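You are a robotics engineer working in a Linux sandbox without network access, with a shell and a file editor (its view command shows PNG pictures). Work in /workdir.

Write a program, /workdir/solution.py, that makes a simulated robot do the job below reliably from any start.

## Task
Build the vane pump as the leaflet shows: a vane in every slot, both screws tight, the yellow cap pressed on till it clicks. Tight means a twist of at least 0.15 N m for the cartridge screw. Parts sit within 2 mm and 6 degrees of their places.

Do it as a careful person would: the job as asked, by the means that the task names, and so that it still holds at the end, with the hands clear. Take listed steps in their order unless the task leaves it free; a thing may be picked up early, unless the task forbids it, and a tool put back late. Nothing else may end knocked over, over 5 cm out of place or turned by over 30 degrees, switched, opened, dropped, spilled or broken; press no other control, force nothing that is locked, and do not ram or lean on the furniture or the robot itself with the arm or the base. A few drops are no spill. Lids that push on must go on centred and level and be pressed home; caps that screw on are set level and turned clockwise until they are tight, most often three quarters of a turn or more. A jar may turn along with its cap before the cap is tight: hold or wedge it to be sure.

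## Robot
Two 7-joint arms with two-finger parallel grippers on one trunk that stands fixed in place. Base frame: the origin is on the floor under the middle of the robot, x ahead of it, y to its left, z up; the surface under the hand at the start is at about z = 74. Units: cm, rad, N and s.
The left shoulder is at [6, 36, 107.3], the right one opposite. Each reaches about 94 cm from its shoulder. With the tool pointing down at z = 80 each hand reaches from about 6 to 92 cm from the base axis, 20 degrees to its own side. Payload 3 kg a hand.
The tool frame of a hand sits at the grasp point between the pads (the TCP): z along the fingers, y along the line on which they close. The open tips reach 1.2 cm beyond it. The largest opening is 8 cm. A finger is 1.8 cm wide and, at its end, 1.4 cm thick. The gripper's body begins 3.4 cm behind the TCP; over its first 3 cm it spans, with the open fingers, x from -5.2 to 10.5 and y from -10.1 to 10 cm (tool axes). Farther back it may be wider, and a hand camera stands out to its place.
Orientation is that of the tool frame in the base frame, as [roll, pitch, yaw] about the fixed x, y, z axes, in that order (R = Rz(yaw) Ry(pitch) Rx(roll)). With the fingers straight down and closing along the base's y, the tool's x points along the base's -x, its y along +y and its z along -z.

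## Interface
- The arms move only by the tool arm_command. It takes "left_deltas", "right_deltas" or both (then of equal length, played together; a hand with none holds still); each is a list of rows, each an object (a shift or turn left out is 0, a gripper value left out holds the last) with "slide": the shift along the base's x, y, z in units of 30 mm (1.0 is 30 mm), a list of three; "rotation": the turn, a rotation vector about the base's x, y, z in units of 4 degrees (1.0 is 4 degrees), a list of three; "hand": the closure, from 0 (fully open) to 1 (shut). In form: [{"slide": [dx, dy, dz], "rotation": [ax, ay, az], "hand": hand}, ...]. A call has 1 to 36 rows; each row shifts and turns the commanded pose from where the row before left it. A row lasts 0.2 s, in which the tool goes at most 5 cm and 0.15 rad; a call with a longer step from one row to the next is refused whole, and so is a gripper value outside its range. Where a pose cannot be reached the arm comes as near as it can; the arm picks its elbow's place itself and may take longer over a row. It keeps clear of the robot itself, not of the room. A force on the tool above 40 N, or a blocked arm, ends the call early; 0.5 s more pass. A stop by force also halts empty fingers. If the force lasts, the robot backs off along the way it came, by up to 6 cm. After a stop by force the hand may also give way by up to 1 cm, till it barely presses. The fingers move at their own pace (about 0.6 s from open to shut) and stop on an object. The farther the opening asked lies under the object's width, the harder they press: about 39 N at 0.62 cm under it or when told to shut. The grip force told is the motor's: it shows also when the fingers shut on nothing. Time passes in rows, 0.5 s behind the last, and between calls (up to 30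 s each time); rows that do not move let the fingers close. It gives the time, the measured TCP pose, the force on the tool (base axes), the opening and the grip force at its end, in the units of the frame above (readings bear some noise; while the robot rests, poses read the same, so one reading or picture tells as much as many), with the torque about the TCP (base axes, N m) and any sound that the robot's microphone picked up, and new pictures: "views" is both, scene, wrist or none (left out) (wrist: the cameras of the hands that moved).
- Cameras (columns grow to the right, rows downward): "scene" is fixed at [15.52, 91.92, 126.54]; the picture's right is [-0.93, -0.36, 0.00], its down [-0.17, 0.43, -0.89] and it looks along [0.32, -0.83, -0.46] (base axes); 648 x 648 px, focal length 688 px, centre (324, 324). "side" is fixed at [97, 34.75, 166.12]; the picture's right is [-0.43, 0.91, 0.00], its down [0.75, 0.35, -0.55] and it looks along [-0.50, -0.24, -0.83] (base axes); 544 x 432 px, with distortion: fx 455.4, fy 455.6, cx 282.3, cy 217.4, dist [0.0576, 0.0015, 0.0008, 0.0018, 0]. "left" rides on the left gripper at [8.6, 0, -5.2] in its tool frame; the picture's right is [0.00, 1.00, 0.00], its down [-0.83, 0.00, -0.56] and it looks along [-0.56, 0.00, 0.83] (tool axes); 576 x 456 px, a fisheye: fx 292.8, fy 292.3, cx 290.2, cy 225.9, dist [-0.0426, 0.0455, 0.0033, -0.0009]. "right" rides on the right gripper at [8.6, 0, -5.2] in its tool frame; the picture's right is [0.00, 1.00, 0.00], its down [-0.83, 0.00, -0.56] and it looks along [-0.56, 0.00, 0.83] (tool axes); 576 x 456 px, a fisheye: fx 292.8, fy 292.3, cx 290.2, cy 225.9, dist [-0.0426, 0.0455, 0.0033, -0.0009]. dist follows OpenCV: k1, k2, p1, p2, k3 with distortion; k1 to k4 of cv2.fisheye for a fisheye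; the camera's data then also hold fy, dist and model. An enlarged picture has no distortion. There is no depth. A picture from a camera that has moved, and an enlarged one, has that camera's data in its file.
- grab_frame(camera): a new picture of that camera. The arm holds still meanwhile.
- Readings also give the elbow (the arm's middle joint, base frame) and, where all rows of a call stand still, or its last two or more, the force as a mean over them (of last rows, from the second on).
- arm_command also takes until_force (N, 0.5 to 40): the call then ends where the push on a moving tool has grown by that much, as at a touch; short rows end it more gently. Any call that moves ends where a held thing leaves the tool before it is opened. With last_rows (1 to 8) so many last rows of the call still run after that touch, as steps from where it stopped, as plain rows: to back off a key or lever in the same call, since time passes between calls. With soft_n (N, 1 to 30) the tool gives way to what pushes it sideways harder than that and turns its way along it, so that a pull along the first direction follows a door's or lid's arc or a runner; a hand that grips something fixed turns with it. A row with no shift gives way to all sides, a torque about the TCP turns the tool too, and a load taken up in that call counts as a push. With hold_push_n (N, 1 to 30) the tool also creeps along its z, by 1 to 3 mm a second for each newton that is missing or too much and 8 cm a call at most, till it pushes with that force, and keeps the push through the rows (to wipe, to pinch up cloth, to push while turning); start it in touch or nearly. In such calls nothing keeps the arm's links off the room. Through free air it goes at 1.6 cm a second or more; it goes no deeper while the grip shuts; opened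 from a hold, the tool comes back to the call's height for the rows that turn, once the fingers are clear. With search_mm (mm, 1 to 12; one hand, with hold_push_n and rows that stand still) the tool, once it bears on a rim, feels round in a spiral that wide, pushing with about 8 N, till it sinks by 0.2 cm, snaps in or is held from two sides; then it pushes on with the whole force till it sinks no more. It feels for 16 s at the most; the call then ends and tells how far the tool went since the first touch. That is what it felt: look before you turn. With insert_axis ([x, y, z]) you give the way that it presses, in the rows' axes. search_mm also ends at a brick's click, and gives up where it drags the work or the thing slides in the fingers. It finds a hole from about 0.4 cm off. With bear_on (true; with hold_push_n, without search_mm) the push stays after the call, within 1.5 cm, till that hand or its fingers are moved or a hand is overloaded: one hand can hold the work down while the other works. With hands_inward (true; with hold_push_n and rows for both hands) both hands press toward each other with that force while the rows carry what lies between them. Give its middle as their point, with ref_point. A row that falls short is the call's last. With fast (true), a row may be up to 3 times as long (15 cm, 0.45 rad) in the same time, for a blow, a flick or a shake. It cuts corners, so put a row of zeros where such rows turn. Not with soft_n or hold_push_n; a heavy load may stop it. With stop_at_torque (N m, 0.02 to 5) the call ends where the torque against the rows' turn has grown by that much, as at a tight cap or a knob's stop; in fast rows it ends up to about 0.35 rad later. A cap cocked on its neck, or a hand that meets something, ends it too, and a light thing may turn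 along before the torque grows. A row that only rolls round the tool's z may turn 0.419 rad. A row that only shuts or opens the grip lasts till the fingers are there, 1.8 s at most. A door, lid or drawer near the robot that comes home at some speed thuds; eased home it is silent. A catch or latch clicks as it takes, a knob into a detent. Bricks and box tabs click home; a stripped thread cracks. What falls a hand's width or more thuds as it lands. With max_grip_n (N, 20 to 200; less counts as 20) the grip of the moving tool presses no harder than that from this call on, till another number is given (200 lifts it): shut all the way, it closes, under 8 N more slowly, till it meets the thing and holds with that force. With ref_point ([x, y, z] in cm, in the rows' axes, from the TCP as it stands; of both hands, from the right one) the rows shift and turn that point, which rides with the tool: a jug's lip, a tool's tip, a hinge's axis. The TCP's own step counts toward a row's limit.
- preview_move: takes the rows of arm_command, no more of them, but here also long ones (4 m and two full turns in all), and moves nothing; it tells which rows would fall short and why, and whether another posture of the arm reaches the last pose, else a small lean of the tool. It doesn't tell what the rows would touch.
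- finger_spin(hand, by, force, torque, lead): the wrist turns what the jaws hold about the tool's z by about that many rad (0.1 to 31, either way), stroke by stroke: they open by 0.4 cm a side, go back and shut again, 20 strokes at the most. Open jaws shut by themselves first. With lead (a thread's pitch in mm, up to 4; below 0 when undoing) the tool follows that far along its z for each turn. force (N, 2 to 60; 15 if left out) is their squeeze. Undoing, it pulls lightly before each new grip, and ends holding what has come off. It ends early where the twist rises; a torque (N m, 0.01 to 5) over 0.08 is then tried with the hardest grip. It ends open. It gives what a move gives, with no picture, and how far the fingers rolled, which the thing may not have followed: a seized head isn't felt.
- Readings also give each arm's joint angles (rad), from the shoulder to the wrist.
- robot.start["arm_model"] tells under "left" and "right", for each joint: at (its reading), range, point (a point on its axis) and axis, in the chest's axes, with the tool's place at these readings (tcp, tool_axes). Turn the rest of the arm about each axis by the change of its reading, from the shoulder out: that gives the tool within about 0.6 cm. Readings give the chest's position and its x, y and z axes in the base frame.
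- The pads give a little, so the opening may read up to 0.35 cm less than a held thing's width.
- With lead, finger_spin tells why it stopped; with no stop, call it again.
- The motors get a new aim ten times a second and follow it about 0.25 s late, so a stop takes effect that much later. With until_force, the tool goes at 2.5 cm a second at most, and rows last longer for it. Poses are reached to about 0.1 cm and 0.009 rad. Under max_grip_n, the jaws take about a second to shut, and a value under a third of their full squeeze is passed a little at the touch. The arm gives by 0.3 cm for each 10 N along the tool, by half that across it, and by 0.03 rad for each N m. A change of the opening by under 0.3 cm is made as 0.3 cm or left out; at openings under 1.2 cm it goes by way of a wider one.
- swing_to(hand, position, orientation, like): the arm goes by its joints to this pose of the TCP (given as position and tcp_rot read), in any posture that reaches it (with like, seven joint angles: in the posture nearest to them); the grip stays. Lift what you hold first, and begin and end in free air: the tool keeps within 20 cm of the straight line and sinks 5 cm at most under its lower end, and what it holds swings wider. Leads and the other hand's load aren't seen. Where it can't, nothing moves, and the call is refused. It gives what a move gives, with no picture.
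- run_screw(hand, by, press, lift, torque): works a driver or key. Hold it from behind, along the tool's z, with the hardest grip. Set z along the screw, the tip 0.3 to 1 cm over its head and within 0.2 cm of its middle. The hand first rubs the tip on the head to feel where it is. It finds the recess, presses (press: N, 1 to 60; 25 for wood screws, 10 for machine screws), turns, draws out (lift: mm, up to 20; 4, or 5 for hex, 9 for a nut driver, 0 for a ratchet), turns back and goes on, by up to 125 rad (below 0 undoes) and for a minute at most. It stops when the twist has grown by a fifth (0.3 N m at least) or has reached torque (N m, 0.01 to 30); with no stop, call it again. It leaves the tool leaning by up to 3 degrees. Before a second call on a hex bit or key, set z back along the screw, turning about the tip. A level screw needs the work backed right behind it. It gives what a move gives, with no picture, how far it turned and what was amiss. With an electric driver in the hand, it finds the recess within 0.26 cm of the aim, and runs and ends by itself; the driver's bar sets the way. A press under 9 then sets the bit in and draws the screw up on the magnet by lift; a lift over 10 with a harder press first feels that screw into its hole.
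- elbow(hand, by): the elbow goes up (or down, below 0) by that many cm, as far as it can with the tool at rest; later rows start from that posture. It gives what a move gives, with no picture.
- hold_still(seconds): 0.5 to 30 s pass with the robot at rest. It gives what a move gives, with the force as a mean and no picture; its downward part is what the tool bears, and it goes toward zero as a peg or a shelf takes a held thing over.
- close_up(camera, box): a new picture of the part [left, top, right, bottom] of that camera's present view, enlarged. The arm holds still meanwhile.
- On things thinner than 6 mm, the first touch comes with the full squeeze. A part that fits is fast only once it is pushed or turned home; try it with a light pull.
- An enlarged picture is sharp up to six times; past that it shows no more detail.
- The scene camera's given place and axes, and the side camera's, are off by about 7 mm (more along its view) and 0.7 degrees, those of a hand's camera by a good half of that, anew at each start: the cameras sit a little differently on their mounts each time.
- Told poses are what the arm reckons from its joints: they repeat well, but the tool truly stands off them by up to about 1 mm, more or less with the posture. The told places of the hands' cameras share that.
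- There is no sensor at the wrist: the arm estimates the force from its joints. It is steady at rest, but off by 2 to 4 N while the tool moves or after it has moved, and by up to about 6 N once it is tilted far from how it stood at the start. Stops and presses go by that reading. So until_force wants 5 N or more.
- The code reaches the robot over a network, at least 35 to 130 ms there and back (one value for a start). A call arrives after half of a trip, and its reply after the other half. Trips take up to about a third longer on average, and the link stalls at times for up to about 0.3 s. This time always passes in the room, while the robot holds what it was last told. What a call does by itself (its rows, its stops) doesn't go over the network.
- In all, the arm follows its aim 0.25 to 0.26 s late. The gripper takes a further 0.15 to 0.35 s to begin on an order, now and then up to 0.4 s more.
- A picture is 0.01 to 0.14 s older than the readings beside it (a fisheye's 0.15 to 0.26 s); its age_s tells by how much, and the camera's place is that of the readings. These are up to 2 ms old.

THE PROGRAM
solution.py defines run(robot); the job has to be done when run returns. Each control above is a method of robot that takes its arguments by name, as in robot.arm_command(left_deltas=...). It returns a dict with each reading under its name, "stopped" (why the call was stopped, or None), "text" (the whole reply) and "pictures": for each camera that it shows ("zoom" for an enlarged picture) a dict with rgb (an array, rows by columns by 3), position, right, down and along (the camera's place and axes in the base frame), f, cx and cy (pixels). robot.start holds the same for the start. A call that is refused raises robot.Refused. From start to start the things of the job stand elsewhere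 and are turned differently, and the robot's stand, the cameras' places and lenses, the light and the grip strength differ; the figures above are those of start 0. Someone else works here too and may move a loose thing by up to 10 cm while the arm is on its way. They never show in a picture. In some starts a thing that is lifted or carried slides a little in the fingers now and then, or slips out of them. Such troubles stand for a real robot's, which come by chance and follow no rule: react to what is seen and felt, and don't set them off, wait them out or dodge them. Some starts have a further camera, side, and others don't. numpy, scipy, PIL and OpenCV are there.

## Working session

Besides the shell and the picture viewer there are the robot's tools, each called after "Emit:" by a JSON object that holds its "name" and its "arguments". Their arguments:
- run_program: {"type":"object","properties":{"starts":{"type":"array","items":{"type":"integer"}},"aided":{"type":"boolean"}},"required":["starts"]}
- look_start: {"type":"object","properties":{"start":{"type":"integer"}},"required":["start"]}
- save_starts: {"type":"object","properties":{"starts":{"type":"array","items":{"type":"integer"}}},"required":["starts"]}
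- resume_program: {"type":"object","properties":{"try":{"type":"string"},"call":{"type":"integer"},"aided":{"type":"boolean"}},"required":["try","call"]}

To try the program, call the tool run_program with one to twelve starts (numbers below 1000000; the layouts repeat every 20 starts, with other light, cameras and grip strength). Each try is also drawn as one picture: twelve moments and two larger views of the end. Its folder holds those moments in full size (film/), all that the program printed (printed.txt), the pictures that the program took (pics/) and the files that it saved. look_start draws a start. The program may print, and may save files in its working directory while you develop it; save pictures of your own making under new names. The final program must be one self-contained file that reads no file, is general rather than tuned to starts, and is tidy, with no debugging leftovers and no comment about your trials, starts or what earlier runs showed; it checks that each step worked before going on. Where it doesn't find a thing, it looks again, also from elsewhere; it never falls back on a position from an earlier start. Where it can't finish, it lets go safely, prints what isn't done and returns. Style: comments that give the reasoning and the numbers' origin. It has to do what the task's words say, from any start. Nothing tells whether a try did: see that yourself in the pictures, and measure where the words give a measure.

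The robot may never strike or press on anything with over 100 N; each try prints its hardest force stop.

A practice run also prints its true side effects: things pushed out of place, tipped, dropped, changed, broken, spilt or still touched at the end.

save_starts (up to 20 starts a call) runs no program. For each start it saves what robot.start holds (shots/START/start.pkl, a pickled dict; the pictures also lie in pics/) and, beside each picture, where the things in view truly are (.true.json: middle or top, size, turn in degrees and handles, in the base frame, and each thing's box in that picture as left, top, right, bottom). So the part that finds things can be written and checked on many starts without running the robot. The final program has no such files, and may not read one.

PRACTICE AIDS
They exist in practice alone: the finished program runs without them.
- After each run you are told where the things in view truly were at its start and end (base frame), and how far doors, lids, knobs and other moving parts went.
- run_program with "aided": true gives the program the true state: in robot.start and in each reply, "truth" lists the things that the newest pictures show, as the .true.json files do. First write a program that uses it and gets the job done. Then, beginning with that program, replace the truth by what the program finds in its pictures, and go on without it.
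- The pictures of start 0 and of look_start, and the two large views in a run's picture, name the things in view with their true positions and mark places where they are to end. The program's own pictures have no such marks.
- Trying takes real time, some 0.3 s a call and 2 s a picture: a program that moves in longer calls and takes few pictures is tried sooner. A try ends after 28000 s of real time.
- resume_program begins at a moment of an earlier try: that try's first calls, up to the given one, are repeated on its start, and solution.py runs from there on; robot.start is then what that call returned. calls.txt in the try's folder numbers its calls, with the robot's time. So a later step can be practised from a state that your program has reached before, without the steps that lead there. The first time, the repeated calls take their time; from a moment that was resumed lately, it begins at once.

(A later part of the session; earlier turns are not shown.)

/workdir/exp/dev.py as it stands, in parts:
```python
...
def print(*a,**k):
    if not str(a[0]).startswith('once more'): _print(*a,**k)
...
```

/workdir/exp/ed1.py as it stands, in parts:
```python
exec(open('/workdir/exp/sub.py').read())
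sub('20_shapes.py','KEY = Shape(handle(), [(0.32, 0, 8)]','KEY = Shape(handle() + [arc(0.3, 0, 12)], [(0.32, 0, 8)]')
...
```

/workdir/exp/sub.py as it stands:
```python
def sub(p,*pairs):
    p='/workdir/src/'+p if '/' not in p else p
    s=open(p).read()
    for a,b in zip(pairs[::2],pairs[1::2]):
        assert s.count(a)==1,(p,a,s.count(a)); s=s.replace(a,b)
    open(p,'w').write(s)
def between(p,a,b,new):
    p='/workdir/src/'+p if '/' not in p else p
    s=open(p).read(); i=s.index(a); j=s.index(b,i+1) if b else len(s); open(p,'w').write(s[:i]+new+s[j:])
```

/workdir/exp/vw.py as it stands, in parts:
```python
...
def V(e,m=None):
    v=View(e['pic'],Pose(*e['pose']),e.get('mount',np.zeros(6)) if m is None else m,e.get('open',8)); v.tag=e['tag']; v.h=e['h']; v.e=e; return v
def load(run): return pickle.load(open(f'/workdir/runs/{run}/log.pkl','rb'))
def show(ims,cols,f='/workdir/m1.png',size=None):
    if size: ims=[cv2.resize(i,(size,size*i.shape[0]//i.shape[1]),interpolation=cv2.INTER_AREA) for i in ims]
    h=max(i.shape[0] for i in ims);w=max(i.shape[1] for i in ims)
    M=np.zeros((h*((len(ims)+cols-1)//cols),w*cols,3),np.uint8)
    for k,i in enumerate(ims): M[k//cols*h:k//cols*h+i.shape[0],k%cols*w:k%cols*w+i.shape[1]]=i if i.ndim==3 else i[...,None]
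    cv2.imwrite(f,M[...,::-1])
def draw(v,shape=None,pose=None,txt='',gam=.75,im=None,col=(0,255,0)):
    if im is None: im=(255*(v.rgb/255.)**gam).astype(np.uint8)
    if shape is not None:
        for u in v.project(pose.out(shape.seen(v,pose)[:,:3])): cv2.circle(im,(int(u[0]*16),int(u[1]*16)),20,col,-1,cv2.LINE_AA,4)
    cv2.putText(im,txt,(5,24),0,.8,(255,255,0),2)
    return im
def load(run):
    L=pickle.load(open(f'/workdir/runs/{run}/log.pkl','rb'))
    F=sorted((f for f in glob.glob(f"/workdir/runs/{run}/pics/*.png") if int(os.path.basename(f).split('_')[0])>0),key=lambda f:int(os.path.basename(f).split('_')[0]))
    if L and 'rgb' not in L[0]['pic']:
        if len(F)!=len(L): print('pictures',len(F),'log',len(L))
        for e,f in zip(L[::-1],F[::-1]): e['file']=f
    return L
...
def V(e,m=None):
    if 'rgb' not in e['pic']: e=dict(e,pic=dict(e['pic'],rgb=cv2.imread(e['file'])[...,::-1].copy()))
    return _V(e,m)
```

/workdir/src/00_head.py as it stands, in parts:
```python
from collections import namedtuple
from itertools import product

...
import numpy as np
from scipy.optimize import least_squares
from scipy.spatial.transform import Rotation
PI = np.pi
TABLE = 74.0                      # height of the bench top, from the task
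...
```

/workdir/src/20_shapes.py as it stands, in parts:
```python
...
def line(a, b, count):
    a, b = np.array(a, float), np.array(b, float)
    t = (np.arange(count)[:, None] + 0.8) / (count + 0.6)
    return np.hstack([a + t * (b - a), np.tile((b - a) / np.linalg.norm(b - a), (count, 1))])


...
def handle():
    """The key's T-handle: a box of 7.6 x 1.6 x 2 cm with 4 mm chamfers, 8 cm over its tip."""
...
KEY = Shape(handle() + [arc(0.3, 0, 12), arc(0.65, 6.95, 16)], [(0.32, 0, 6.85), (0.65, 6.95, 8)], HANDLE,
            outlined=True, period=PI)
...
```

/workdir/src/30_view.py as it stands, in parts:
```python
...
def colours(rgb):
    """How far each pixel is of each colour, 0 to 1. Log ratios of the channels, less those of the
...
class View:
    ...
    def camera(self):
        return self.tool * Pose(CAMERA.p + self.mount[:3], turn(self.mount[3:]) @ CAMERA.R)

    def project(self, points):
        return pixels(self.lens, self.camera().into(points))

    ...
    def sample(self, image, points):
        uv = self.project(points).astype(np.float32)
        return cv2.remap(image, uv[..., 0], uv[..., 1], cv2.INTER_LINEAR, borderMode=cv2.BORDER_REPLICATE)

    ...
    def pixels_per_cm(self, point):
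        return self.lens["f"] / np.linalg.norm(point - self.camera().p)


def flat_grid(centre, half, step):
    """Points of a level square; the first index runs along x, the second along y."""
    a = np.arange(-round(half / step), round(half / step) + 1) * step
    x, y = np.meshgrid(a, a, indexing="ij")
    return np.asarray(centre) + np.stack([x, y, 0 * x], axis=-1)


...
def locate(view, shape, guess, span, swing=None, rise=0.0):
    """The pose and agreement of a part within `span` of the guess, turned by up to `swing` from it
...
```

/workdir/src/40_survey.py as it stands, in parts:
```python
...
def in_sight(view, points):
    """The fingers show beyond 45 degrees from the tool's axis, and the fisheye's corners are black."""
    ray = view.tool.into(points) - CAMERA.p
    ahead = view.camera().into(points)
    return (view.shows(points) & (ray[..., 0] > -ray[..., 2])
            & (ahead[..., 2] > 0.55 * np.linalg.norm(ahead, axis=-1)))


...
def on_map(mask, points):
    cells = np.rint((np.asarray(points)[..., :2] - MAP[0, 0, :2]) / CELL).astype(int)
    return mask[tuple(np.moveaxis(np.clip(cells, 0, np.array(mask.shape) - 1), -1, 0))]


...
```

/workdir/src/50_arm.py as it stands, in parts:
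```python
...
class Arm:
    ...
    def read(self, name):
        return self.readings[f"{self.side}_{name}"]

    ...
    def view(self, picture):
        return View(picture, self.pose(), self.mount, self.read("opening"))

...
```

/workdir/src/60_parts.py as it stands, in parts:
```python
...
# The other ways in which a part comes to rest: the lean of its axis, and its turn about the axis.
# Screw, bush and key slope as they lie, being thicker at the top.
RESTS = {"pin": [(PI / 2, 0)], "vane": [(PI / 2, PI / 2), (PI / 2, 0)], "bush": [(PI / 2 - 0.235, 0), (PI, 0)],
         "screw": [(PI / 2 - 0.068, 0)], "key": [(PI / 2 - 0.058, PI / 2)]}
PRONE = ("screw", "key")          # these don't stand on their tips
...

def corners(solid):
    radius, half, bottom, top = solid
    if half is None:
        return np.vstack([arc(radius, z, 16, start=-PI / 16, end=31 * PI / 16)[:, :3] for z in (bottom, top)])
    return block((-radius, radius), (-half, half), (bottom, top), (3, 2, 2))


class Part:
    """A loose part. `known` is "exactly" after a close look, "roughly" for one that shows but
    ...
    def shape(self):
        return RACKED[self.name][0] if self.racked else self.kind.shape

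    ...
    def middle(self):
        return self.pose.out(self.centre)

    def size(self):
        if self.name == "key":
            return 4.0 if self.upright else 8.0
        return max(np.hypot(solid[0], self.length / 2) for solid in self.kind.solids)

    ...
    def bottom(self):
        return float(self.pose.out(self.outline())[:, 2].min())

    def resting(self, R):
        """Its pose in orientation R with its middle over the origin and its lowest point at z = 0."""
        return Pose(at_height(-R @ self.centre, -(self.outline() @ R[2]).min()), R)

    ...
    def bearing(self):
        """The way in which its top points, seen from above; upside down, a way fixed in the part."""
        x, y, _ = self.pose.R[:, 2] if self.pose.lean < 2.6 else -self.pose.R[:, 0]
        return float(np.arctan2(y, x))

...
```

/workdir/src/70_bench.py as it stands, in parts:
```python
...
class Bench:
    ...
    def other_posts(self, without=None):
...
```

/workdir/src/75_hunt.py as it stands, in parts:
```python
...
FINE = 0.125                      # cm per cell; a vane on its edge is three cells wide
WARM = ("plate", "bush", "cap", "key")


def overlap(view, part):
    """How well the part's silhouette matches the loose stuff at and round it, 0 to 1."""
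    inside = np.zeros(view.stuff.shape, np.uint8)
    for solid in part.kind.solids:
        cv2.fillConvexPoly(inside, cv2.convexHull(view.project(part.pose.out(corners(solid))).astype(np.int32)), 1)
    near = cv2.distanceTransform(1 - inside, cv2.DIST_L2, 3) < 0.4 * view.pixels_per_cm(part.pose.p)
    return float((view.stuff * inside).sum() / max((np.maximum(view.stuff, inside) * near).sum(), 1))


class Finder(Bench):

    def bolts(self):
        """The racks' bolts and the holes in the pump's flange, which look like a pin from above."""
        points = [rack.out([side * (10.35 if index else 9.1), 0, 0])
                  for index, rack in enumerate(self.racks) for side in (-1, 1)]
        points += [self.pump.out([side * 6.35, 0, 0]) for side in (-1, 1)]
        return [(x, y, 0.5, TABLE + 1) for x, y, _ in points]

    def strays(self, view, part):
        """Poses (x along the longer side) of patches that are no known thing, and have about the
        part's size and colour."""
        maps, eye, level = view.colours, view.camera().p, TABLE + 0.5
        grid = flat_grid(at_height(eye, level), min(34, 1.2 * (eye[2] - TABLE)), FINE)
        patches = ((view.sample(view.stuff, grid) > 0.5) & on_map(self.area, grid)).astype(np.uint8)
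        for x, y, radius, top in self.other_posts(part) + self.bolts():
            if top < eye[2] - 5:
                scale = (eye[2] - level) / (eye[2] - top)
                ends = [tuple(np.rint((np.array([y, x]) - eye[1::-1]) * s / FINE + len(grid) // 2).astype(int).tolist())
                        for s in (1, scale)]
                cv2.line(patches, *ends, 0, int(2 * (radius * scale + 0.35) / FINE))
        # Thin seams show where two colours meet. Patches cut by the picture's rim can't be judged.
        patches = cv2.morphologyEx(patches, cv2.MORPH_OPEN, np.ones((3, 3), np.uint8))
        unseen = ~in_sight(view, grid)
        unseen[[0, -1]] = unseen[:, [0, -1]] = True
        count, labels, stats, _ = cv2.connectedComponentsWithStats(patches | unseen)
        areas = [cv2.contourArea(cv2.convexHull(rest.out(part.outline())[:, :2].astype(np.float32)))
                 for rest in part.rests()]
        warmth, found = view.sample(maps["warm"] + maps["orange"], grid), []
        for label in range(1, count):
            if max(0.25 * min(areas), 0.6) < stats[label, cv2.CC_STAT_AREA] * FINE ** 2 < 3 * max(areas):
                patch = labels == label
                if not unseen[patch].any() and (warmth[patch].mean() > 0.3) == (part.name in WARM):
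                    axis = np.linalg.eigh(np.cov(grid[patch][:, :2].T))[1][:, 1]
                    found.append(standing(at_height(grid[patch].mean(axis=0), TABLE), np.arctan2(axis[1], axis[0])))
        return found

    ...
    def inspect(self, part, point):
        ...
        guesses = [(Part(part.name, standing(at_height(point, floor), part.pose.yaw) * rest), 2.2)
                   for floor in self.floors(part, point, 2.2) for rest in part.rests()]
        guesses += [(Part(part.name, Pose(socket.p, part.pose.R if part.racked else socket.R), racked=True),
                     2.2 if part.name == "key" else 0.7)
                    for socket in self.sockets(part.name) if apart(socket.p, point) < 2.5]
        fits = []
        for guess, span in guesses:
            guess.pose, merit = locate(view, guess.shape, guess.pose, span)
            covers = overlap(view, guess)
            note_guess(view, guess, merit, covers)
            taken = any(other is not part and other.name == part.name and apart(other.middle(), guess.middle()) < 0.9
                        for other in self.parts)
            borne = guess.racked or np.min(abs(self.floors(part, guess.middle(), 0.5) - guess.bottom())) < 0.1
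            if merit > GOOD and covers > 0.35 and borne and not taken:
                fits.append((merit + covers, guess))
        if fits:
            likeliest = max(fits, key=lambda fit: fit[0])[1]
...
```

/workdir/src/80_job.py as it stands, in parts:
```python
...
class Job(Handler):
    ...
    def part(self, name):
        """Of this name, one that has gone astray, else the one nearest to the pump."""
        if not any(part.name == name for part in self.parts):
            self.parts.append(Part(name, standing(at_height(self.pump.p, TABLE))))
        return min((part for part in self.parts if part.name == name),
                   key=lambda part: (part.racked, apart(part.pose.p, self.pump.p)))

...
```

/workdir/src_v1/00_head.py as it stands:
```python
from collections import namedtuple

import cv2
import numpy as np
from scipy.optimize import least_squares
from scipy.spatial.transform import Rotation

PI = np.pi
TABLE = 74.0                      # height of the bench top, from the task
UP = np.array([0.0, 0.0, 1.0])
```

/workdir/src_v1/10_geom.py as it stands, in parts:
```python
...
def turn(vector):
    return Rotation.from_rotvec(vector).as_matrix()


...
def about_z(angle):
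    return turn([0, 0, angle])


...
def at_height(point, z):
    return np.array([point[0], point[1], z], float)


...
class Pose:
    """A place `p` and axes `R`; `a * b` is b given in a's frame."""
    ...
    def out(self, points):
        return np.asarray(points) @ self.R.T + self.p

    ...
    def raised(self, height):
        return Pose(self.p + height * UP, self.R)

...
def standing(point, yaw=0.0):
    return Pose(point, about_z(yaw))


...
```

View /workdir/m1.png

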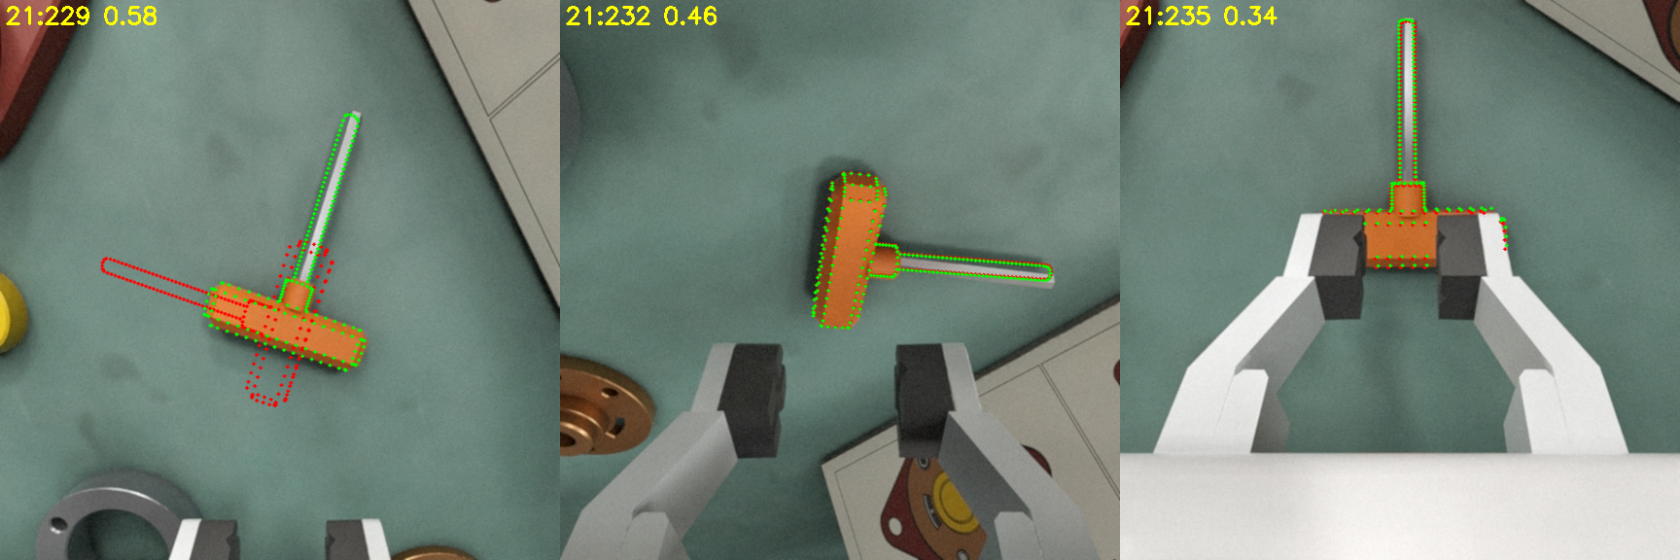

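```bash
cd /workdir; cat > exp/k2.py <<'E'
exec(open('/workdir/exp/vw.py').read())
import io,contextlib
for r in ['033_start38']+['034_start%d'%s for s in (27,26,21,32,28,38)]:
    with contextlib.redirect_stdout(io.StringIO()): L=load(r)
    o=[]
    for e in L:
        fs=[f for f in e['fits'] if f[0]=='KEY' and f[3]>.45 and abs(f[2][0][2]-74.33)<.02]
        if not fs or len(o)>7: continue
        p=Pose(*fs[0][2]); v=V(e); part=Part('key',p); qs=[]
        for lean in (PI/2-.058,PI/2):
            rest=part.resting(turn([0,lean,0])@about_z(PI/2))
            g=standing(at_height(part.middle(),TABLE),part.bearing())*rest
            qs.append(locate(v,KEY,g,.6,.06)[1])
        o.append(f"{e['n']}:{qs[0]:.2f}/{qs[1]:.2f}")
    print(r,' '.join(o))
E
timeout 500 python3 exp/k2.py
```

```text
033_start38 781:0.58/0.58 784:0.54/0.74 787:0.66/0.79 802:0.69/0.83 805:0.71/0.71 808:0.59/0.67 910:0.69/0.69 913:0.52/0.72
034_start27 119:0.74/0.80 122:0.64/0.74 125:0.71/0.72 140:0.80/0.82 143:0.64/0.75 146:0.56/0.67 259:0.70/0.79 262:0.61/0.83
034_start26 119:0.70/0.76 122:0.70/0.81 125:0.53/0.71 200:0.61/0.61 203:0.53/0.54 249:0.72/0.82 252:0.65/0.70 255:0.72/0.73
034_start21 208:0.57/0.56 211:0.54/0.87 214:0.77/0.71 229:0.57/0.55 232:0.48/0.80 239:0.57/0.55 288:0.52/0.53 291:0.50/0.83
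034_start32 153:0.66/0.59 168:0.60/0.63 217:0.61/0.59 266:0.58/0.59 269:0.46/0.54 285:0.71/0.75 288:0.47/0.58 291:0.56/0.67
034_start28 508:0.75/0.84 511:0.64/0.80 514:0.53/0.59 527:0.73/0.64 530:0.56/0.78 533:0.46/0.54
034_start38 160:0.45/0.49 207:0.50/0.53 306:0.71/0.75 309:0.59/0.79 312:0.65/0.69 427:0.65/0.73 430:0.51/0.68 433:0.68/0.75
```

```bash
cd /workdir; cat src/00_head.py | tail -22; python3 - <<'E'
exec(open('exp/sub.py').read())
sub('src/60_parts.py','''# Screw, bush and key slope as they lie, being thicker at the top.''','''# Screw and bush slope as they lie, being thicker at the top; the key lies level on its heavy handle.''',
'"key": [(PI / 2 - 0.058, PI / 2)]}','"key": [(PI / 2, PI / 2), (PI, 0)]}',
'def corners(solid):','@lru_cache(maxsize=None)\ndef corners(solid):')
sub('src/00_head.py','from itertools','from functools import lru_cache\nfrom itertools','import least_squares','import differential_evolution, least_squares')
between('src/75_hunt.py','WARM = (','class Finder','''COLOUR = {"plate": "warm", "bush": "warm", "cap": "warm", "key": "orange"}      # all others are grey


def overlap(view, part, mask):
    """How well the part's silhouette matches a mask of the picture (at any scale) at and round it, 0 to 1."""
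    inside, scale = np.zeros(mask.shape, np.uint8), len(mask) / len(view.rgb)
    for solid in part.kind.solids:
        points = scale * (view.project(part.pose.out(corners(solid))) + 0.5)
        cv2.fillConvexPoly(inside, cv2.convexHull(np.clip(points, -999, 999).astype(np.int32)), 1)
    near = cv2.distanceTransform(1 - inside, cv2.DIST_L2, 3) < 0.4 * scale * view.pixels_per_cm(part.middle())
    return float((mask * inside).sum() / max((np.maximum(mask, inside) * near).sum(), 1))


def fit_leaning(views, part, point):
    """The pose, any way up and up to 10 cm over the bench, in which the part's silhouette matches
    the pictures best, and how well. The first picture shows it about where it shows the point."""
    eye = views[0].camera().p
    masks = [(view, cv2.resize((view.stuff + view.colours[COLOUR.get(part.name, "grey")]) / 2, (144, 144),
                               interpolation=cv2.INTER_AREA)) for view in views]

    def posed(x):
        rest = part.resting(about_z(x[3]) @ turn([0, x[4], 0]) @ about_z(x[5])).raised(TABLE + x[2])
        sighted = eye + (point - eye) * (rest.out(part.centre)[2] - eye[2]) / (point[2] - eye[2])
        return Part(part.name, Pose(rest.p + at_height(sighted[:2] + x[:2], 0), rest.R))

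    bounds = [(-2, 2), (-2, 2), (0, 10), (-PI, PI), (0, PI), (0, PI)]
    best = differential_evolution(lambda x: -np.mean([overlap(view, posed(x), mask) for view, mask in masks]),
                                  bounds, "randtobest1bin", 90, 12, tol=0.003, seed=0, polish=False)
    return posed(best.x).pose, -best.fun


''')
sub('src/75_hunt.py','covers = overlap(view, guess)','covers = overlap(view, guess, view.stuff)','(part.name in WARM)','(part.name in COLOUR)')
E
cat exp/sub.py | head -20; grep -n "def at_height" -A3 src/10_geom.py
cat > exp/k3.py <<'E'
exec(open('/workdir/exp/vw.py').read())
import io,contextlib
ims=[]
def blob(v):
    m=(v.colours['orange']>.5).astype(np.uint8); n,l,s,c=cv2.connectedComponentsWithStats(m); k=1+s[1:,4].argmax()
    cam=v.camera(); d=cam.R@[(c[k][0]-v.lens['cx'])/v.lens['f'],(c[k][1]-v.lens['cy'])/v.lens['f'],1]
    return cam.p+d*(TABLE+.5-cam.p[2])/d[2]
for r,a,b in [(38,160,163),(32,266,269),(21,208,211),(21,125,119),(21,229,232),(26,200,203)]:
    with contextlib.redirect_stdout(io.StringIO()): L={e['n']:e for e in load('034_start%d'%r)}
    vs=[V(L[a]),V(L[b])]; t=time.time()
    pose,q=fit_leaning(vs,Part('key',Pose()),blob(vs[0])); p=Part('key',pose)
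    print(r,a,p.middle(),round(pose.lean,2),round(p.bottom(),2),round(q,2),round(time.time()-t,1))
    ims+=[draw(v,KEY,pose,f'{r}:{a}') for v in vs]
show(ims,4,size=380)
E
timeout 500 python3 exp/k3.py
```

```text
from collections import namedtuple
from itertools import product

import cv2
import numpy as np
from scipy.optimize import least_squares
from scipy.spatial.transform import Rotation

PI = np.pi
TABLE = 74.0                      # height of the bench top, from the task
UP = np.array([0.0, 0.0, 1.0])
def sub(p,*pairs):
    p='/workdir/src/'+p if '/' not in p else p
    s=open(p).read()
    for a,b in zip(pairs[::2],pairs[1::2]):
        assert s.count(a)==1,(p,a,s.count(a)); s=s.replace(a,b)
    open(p,'w').write(s)
def between(p,a,b,new):
    p='/workdir/src/'+p if '/' not in p else p
    s=open(p).read(); i=s.index(a); j=s.index(b,i+1) if b else len(s); open(p,'w').write(s[:i]+new+s[j:])
31:def at_height(point, z):
32-    return np.array([point[0], point[1], z], float)
33-
34-Traceback (most recent call last):
  File "/workdir/exp/k3.py", line 11, in <module>
    pose,q=fit_leaning(vs,Part('key',Pose()),blob(vs[0])); p=Part('key',pose)
           ~~~~~~~~~~~^^^^^^^^^^^^^^^^^^^^^^^^^^^^^^^^^^^
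  File "/workdir/src/75_hunt.py", line 32, in fit_leaning
    best = differential_evolution(lambda x: -np.mean([overlap(view, posed(x), mask) for view, mask in masks]),
                                  bounds, "randtobest1bin", 90, 12, tol=0.003, seed=0, polish=False)
    return fun(*args, **kwargs)
    with DifferentialEvolutionSolver(func, bounds, args=args,
         ~~~~~~~~~~~~~~~~~~~~~~~~~~~^^^^^^^^^^^^^^^^^^^^^^^^^
                                     strategy=strategy,
                                     ^^^^^^^^^^^^^^^^^^
    ...<11 lines>...
                                     integrality=integrality,
                                     ^^^^^^^^^^^^^^^^^^^^^^^^
                                     vectorized=vectorized) as solver:
                                     ^^^^^^^^^^^^^^^^^^^^^^
    raise ValueError("Please select a valid mutation strategy")
ValueError: Please select a valid mutation strategy
```

View /workdir/m1.png

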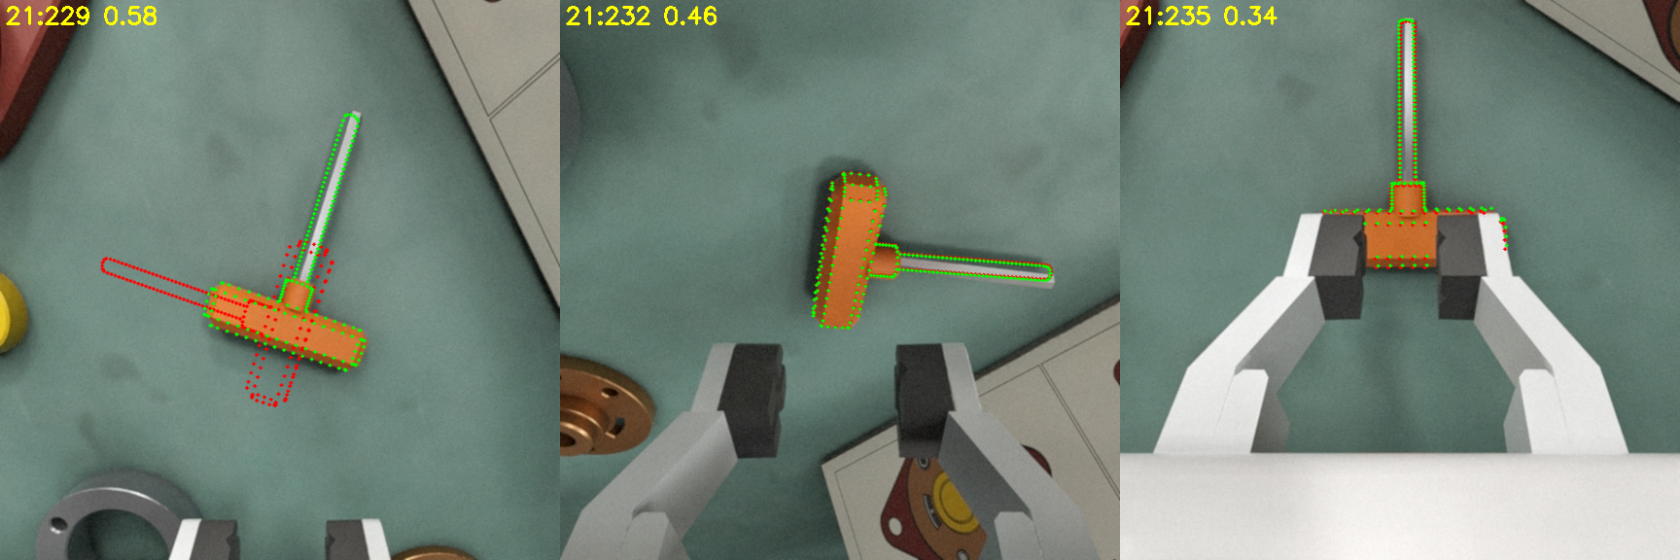

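```bash
cd /workdir; python3 - <<'E'
exec(open('exp/sub.py').read())
sub('75_hunt.py','bounds, "randtobest1bin", 90, 12, tol=0.003, seed=0, polish=False)','bounds, strategy="randtobest1bin", maxiter=90, popsize=12, tol=0.003, seed=0, polish=False)')
E
timeout 500 python3 exp/k3.py
```

```text
38 160 [ 50.287 -31.294  77.759] 3.03 76.53 0.63 4.4
32 266 [ 79.805 -11.928  75.219] 3.02 74.08 0.64 4.6
21 208 [77.717  0.903 75.294] 2.94 74.07 0.71 4.6
21 125 [60.642 -7.657 76.285] 3.0 74.93 0.8 4.7
21 229 [72.003  4.954 75.137] 3.04 74.02 0.71 4.5
26 200 [ 40.826 -16.261  75.076] 3.09 74.02 0.63 4.6
```

View /workdir/m1.png

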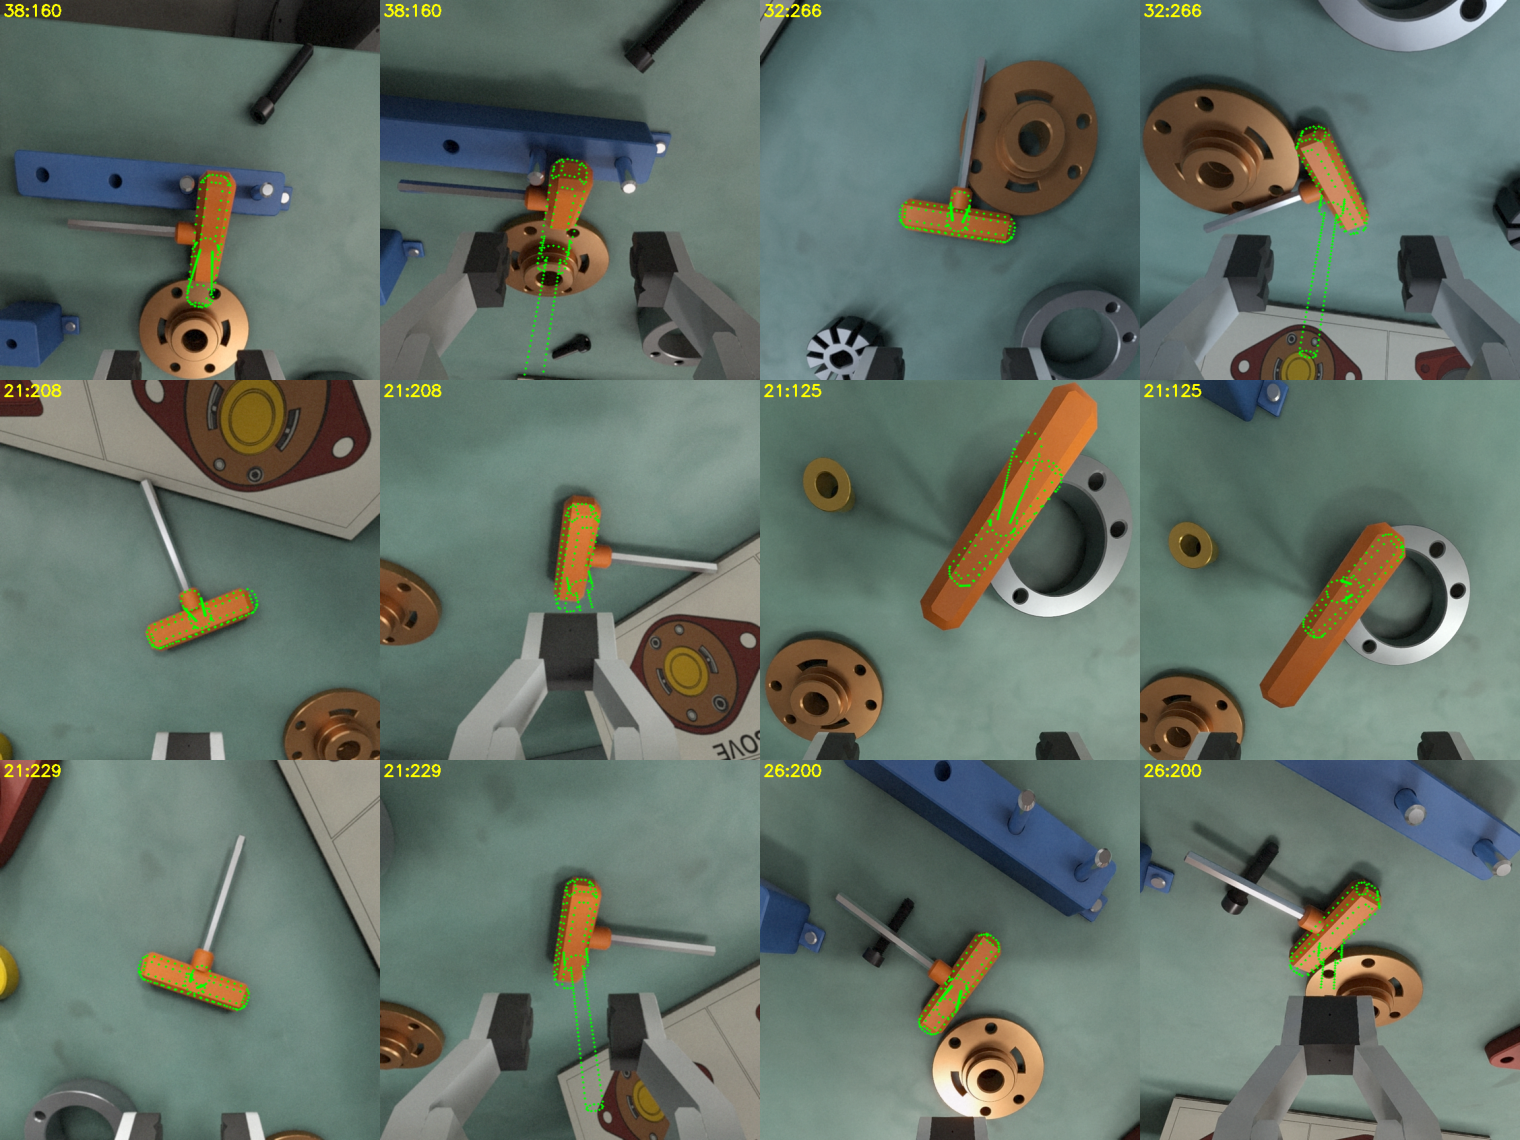

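```bash
cd /workdir; grep -n "def in_sight" -A12 src/40_survey.py; python3 - <<'E'
exec(open('exp/sub.py').read())
between('75_hunt.py','def overlap','class Finder','''def overlap(view, part):
    """How well the part's silhouette matches the loose stuff at and round it, 0 to 1."""
    inside = np.zeros(view.stuff.shape, np.uint8)
    for solid in part.kind.solids:
        cv2.fillConvexPoly(inside, cv2.convexHull(view.project(part.pose.out(corners(solid))).astype(np.int32)), 1)
    near = cv2.distanceTransform(1 - inside, cv2.DIST_L2, 3) < 0.4 * view.pixels_per_cm(part.pose.p)
    return float((view.stuff * inside).sum() / max((np.maximum(view.stuff, inside) * near).sum(), 1))


def cells(eye, grid, points):
    """The (column, row) of a level grid in which points show from the eye."""
    seen = eye + (points - eye) * (eye[2] - grid[0, 0, 2]) / np.maximum(eye[2] - points[:, 2:], 1)
    return np.rint((seen - grid[0, 0])[:, 1::-1] / FINE).astype(np.int32)


''')
sub('75_hunt.py','overlap(view, guess, view.stuff)','overlap(view, guess)')
between('75_hunt.py','    def strays','        # Thin seams','''    def covered(self, view, grid, part):
        """Where on a level grid the known things other than the part show."""
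        eye, mask = view.camera().p, np.zeros(grid.shape[:2], np.uint8)
        for x, y, radius, top in self.other_posts(part) + self.bolts():
            if top < eye[2] - 5:
                scale = (eye[2] - grid[0, 0, 2]) / (eye[2] - top)
                ends = cells(eye, grid, np.array([(x, y, grid[0, 0, 2]), (x, y, top)]))
                cv2.line(mask, *ends.tolist(), 1, int(2 * (radius * scale + 0.35) / FINE))
        return mask > 0

    def fit_leaning(self, views, part, point):
        """The pose, any way up and up to 10 cm over the bench, in which the part's silhouette best covers
        its colour in two pictures, and what share of it does. The first shows it about at the point."""
        grid, eyes = flat_grid(at_height(point, TABLE + 0.5), part.size() + 6, FINE), [view.camera().p for view in views]
        colour = COLOUR.get(part.name, "grey")
        paints = ["grey" if solid[0] < 0.5 else colour for solid in part.kind.solids]     # the key's shaft is steel
        votes = []
        for view in views:
            # The right colour counts 1 and a wrong one -1. On a known thing, only orange says anything for it.
            limit = np.where(self.covered(view, grid, part), 0, 1)
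            votes.append({paint: in_sight(view, grid) * np.minimum(2 * view.sample(view.colours[paint], grid) - 1,
                                                                   1 if paint == "orange" else limit)
                          for paint in paints})

        def posed(x):
            rest = part.resting(about_z(x[3]) @ turn([0, x[4], 0]) @ about_z(x[5])).raised(TABLE + x[2])
            sighted = eyes[0] + (point - eyes[0]) * (eyes[0] - rest.out(part.centre))[2] / (eyes[0] - point)[2]
            return Pose(rest.p + at_height(sighted[:2] + x[:2], 0), rest.R)

        def count(x):
            pose, found = posed(x), []
            for eye, vote in zip(eyes, votes):
                painted = np.zeros(grid.shape[:2], np.uint8)
                for solid, paint in zip(part.kind.solids, paints):
                    hull = cv2.convexHull(cells(eye, grid, pose.out(corners(solid))))
                    cv2.fillConvexPoly(painted, hull, 1 + paints.index(paint))
                found += [vote[paint][painted == 1 + paints.index(paint)] for paint in vote]
            return np.concatenate(found)

        bounds = [(-2, 2), (-2, 2), (0, 10), (-PI, PI), (0, PI), (0, PI)]
        best = differential_evolution(lambda x: -count(x).sum(), bounds, strategy="rand1bin", maxiter=120, popsize=10,
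                                      recombination=0.9, mutation=(0.3, 0.8), seed=0, polish=False).x
        return posed(best), float(count(best).sum() / max(abs(count(best)).sum(), 1))

    def strays(self, view, part):
        """Poses (x along the longer side) of patches that are no known thing, and have about the
        part's size and colour. Nothing but the key is orange, so that shows on other things, too."""
        maps, eye = view.colours, view.camera().p
        grid = flat_grid(at_height(eye, TABLE + 0.5), min(34, 1.2 * (eye[2] - TABLE)), FINE)
        if part.name == "key":
            patches = view.sample(maps["orange"], grid) > 0.5
        else:
            patches = (view.sample(view.stuff, grid) > 0.5) & ~self.covered(view, grid, part)
        patches = (patches & on_map(self.area, grid)).astype(np.uint8)
''')
sub('exp/k3.py','fit_leaning(vs','F.fit_leaning(vs','ims=[]','ims=[]; F=Finder.__new__(Finder); F.other_posts=lambda p:[]; F.bolts=lambda:[]')
E
timeout 500 python3 exp/k3.py
```

```text
26:def in_sight(view, points):
27-    """The fingers show beyond 45 degrees from the tool's axis, and the fisheye's corners are black."""
28-    ray = view.tool.into(points) - CAMERA.p
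29-    ahead = view.camera().into(points)
30-    return (view.shows(points) & (ray[..., 0] > -ray[..., 2])
31-            & (ahead[..., 2] > 0.55 * np.linalg.norm(ahead, axis=-1)))
32-
33-
34-def core_distance(half, core, angle):
35-    a = np.arange(-half, half + 1) * CELL
36-    x, y = np.meshgrid(a, a, indexing="ij")
37-    u, v = x * np.cos(angle) + y * np.sin(angle), y * np.cos(angle) - x * np.sin(angle)
38-    return np.hypot(np.maximum(abs(u) - core[0], 0), np.maximum(abs(v) - core[1], 0))
38 160 [ 49.993 -31.247  76.737] 1.55 74.36 0.53 1.9
32 266 [ 80.022 -11.851  74.913] 1.58 74.04 0.38 1.9
21 208 [77.561  0.975 75.392] 3.02 74.21 0.84 1.3
21 125 [62.091 -8.448 82.731] 0.3 74.04 0.84 1.2
21 229 [72.197  4.876 75.206] 3.05 74.12 0.85 1.2
26 200 [ 41.099 -16.619  77.809] 2.3 74.26 0.34 1.6
```

View /workdir/m1.png

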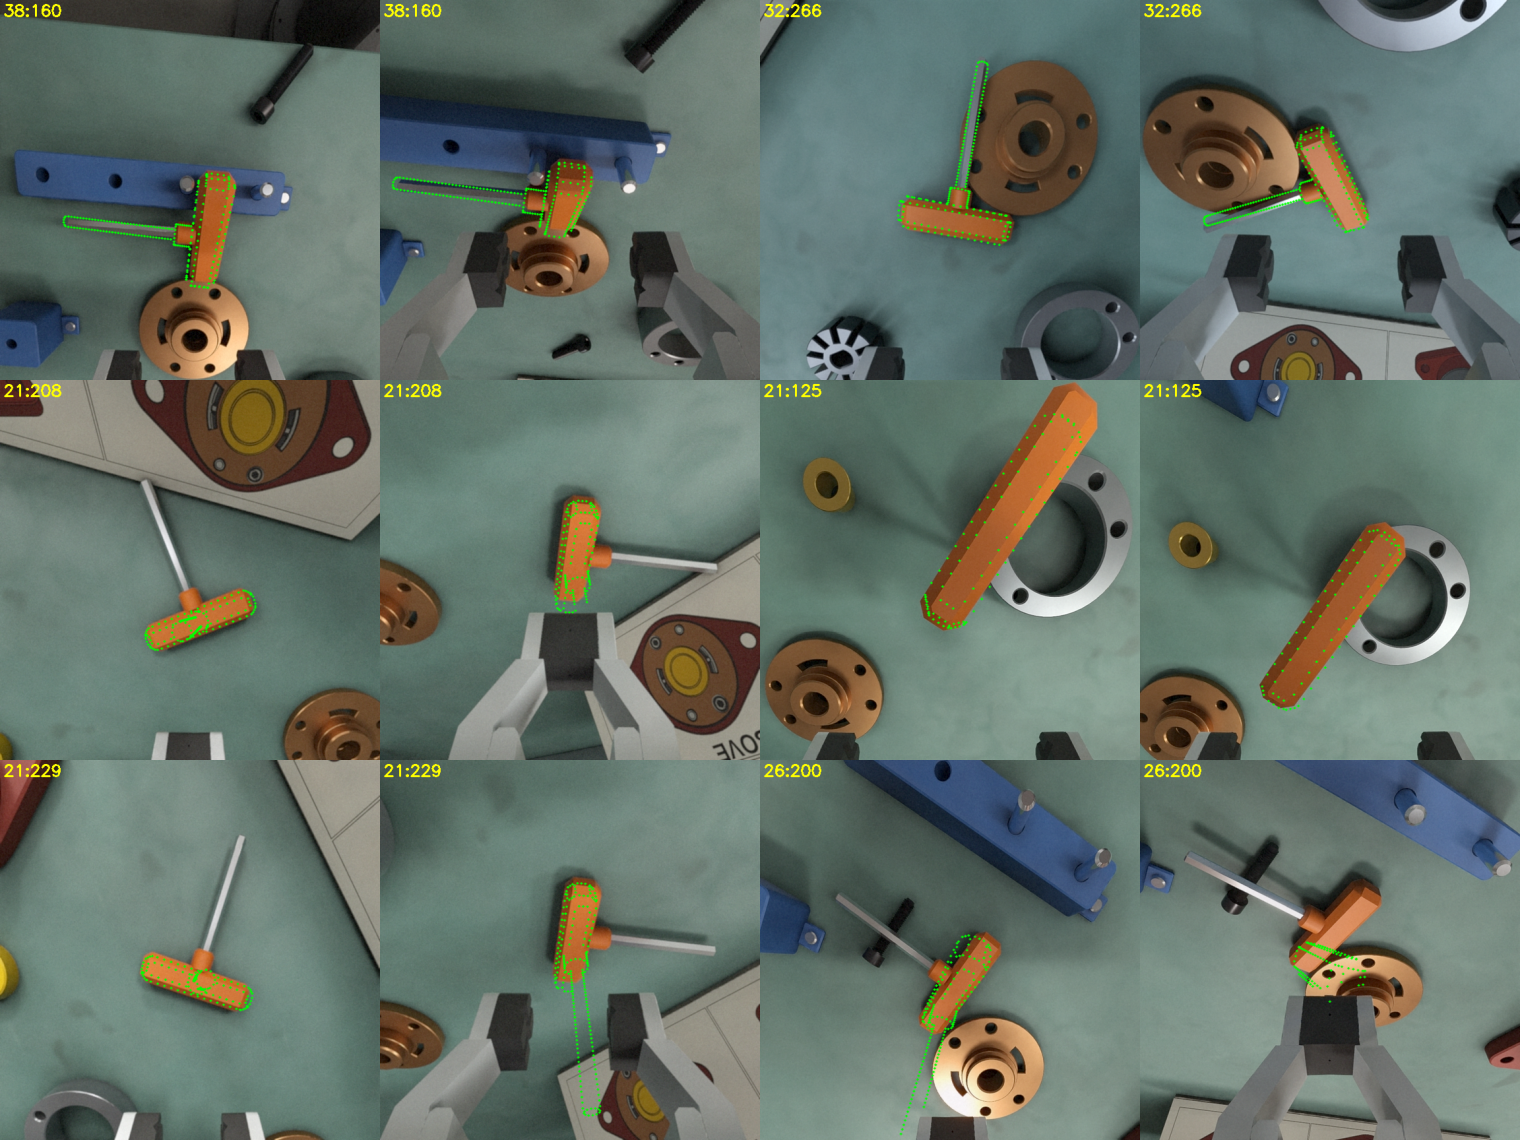

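```bash
cd /workdir; python3 - <<'E'
exec(open('exp/sub.py').read())
between('75_hunt.py','    def fit_leaning','    def strays','''    def fit_key(self, views, key, point):
        """The key's pose however it leans: where its silhouette best covers its colours in all the
        pictures. First the handle is fitted, near the point in the first picture; then the shaft round it."""
        grid, eyes = flat_grid(at_height(point, TABLE + 0.5), 18, FINE), [view.camera().p for view in views]
        # The right colour counts 1 and a wrong one -1. Grey says nothing on other things.
        votes = [[in_sight(view, grid) * (2 * view.sample(view.colours[colour], grid) - 1)
                  for colour in ("grey", "orange", "orange")] for view in views]
        for view, vote in zip(views, votes):
            vote[0] = np.minimum(vote[0], 1 - self.covered(view, grid, key))

        def posed(x, roll):
            R = about_z(x[3]) @ turn([0, x[4], 0]) @ turn([roll, 0, 0])
            sighted = eyes[0] + (point - eyes[0]) * (eyes[0][2] - x[2]) / (eyes[0] - point)[2]
            return Pose(sighted + [x[0], x[1], 0] - R @ key.centre, R)

        def merit(pose, pieces):
            total = 0
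            for eye, vote in zip(eyes, votes):
                painted = np.zeros(grid.shape[:2], np.uint8)
                for piece in pieces:
                    hull = cv2.convexHull(cells(eye, grid, pose.out(corners(key.kind.solids[piece]))))
                    cv2.fillConvexPoly(painted, hull, 1 + piece)
                total += sum(vote[piece][painted == 1 + piece].sum() for piece in pieces)
            return total

        bounds = [(-1.5, 1.5), (-1.5, 1.5), (TABLE + 0.7, TABLE + 17), (0, PI), (-1.4, 1.4)]
        x = differential_evolution(lambda x: -merit(posed(x, 0), [2]), bounds, seed=0, polish=False).x
        poses = [posed(x, roll) for roll in np.arange(0, 2 * PI, 0.03)]
        return max((pose for pose in poses if pose.p[2] > TABLE - 0.3), key=lambda pose: merit(pose, [0, 1, 2]))

''')
sub('exp/k3.py','pose,q=F.fit_leaning(vs','q=0; pose=F.fit_key(vs')
E
timeout 500 python3 exp/k3.py
```

```text
38 160 [ 49.825 -31.15   76.162] 1.59 73.18 0 0.6
32 266 [ 80.399 -11.749  77.446] 1.44 73.89 0 0.5
21 208 [77.688  0.891 74.883] 1.48 73.32 0 0.5
21 125 [62.132 -8.561 82.301] 3.08 81.13 0 0.5
21 229 [72.191  4.876 74.827] 1.51 73.17 0 0.7
26 200 [ 41.067 -16.556  77.828] 2.28 74.23 0 0.7
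```

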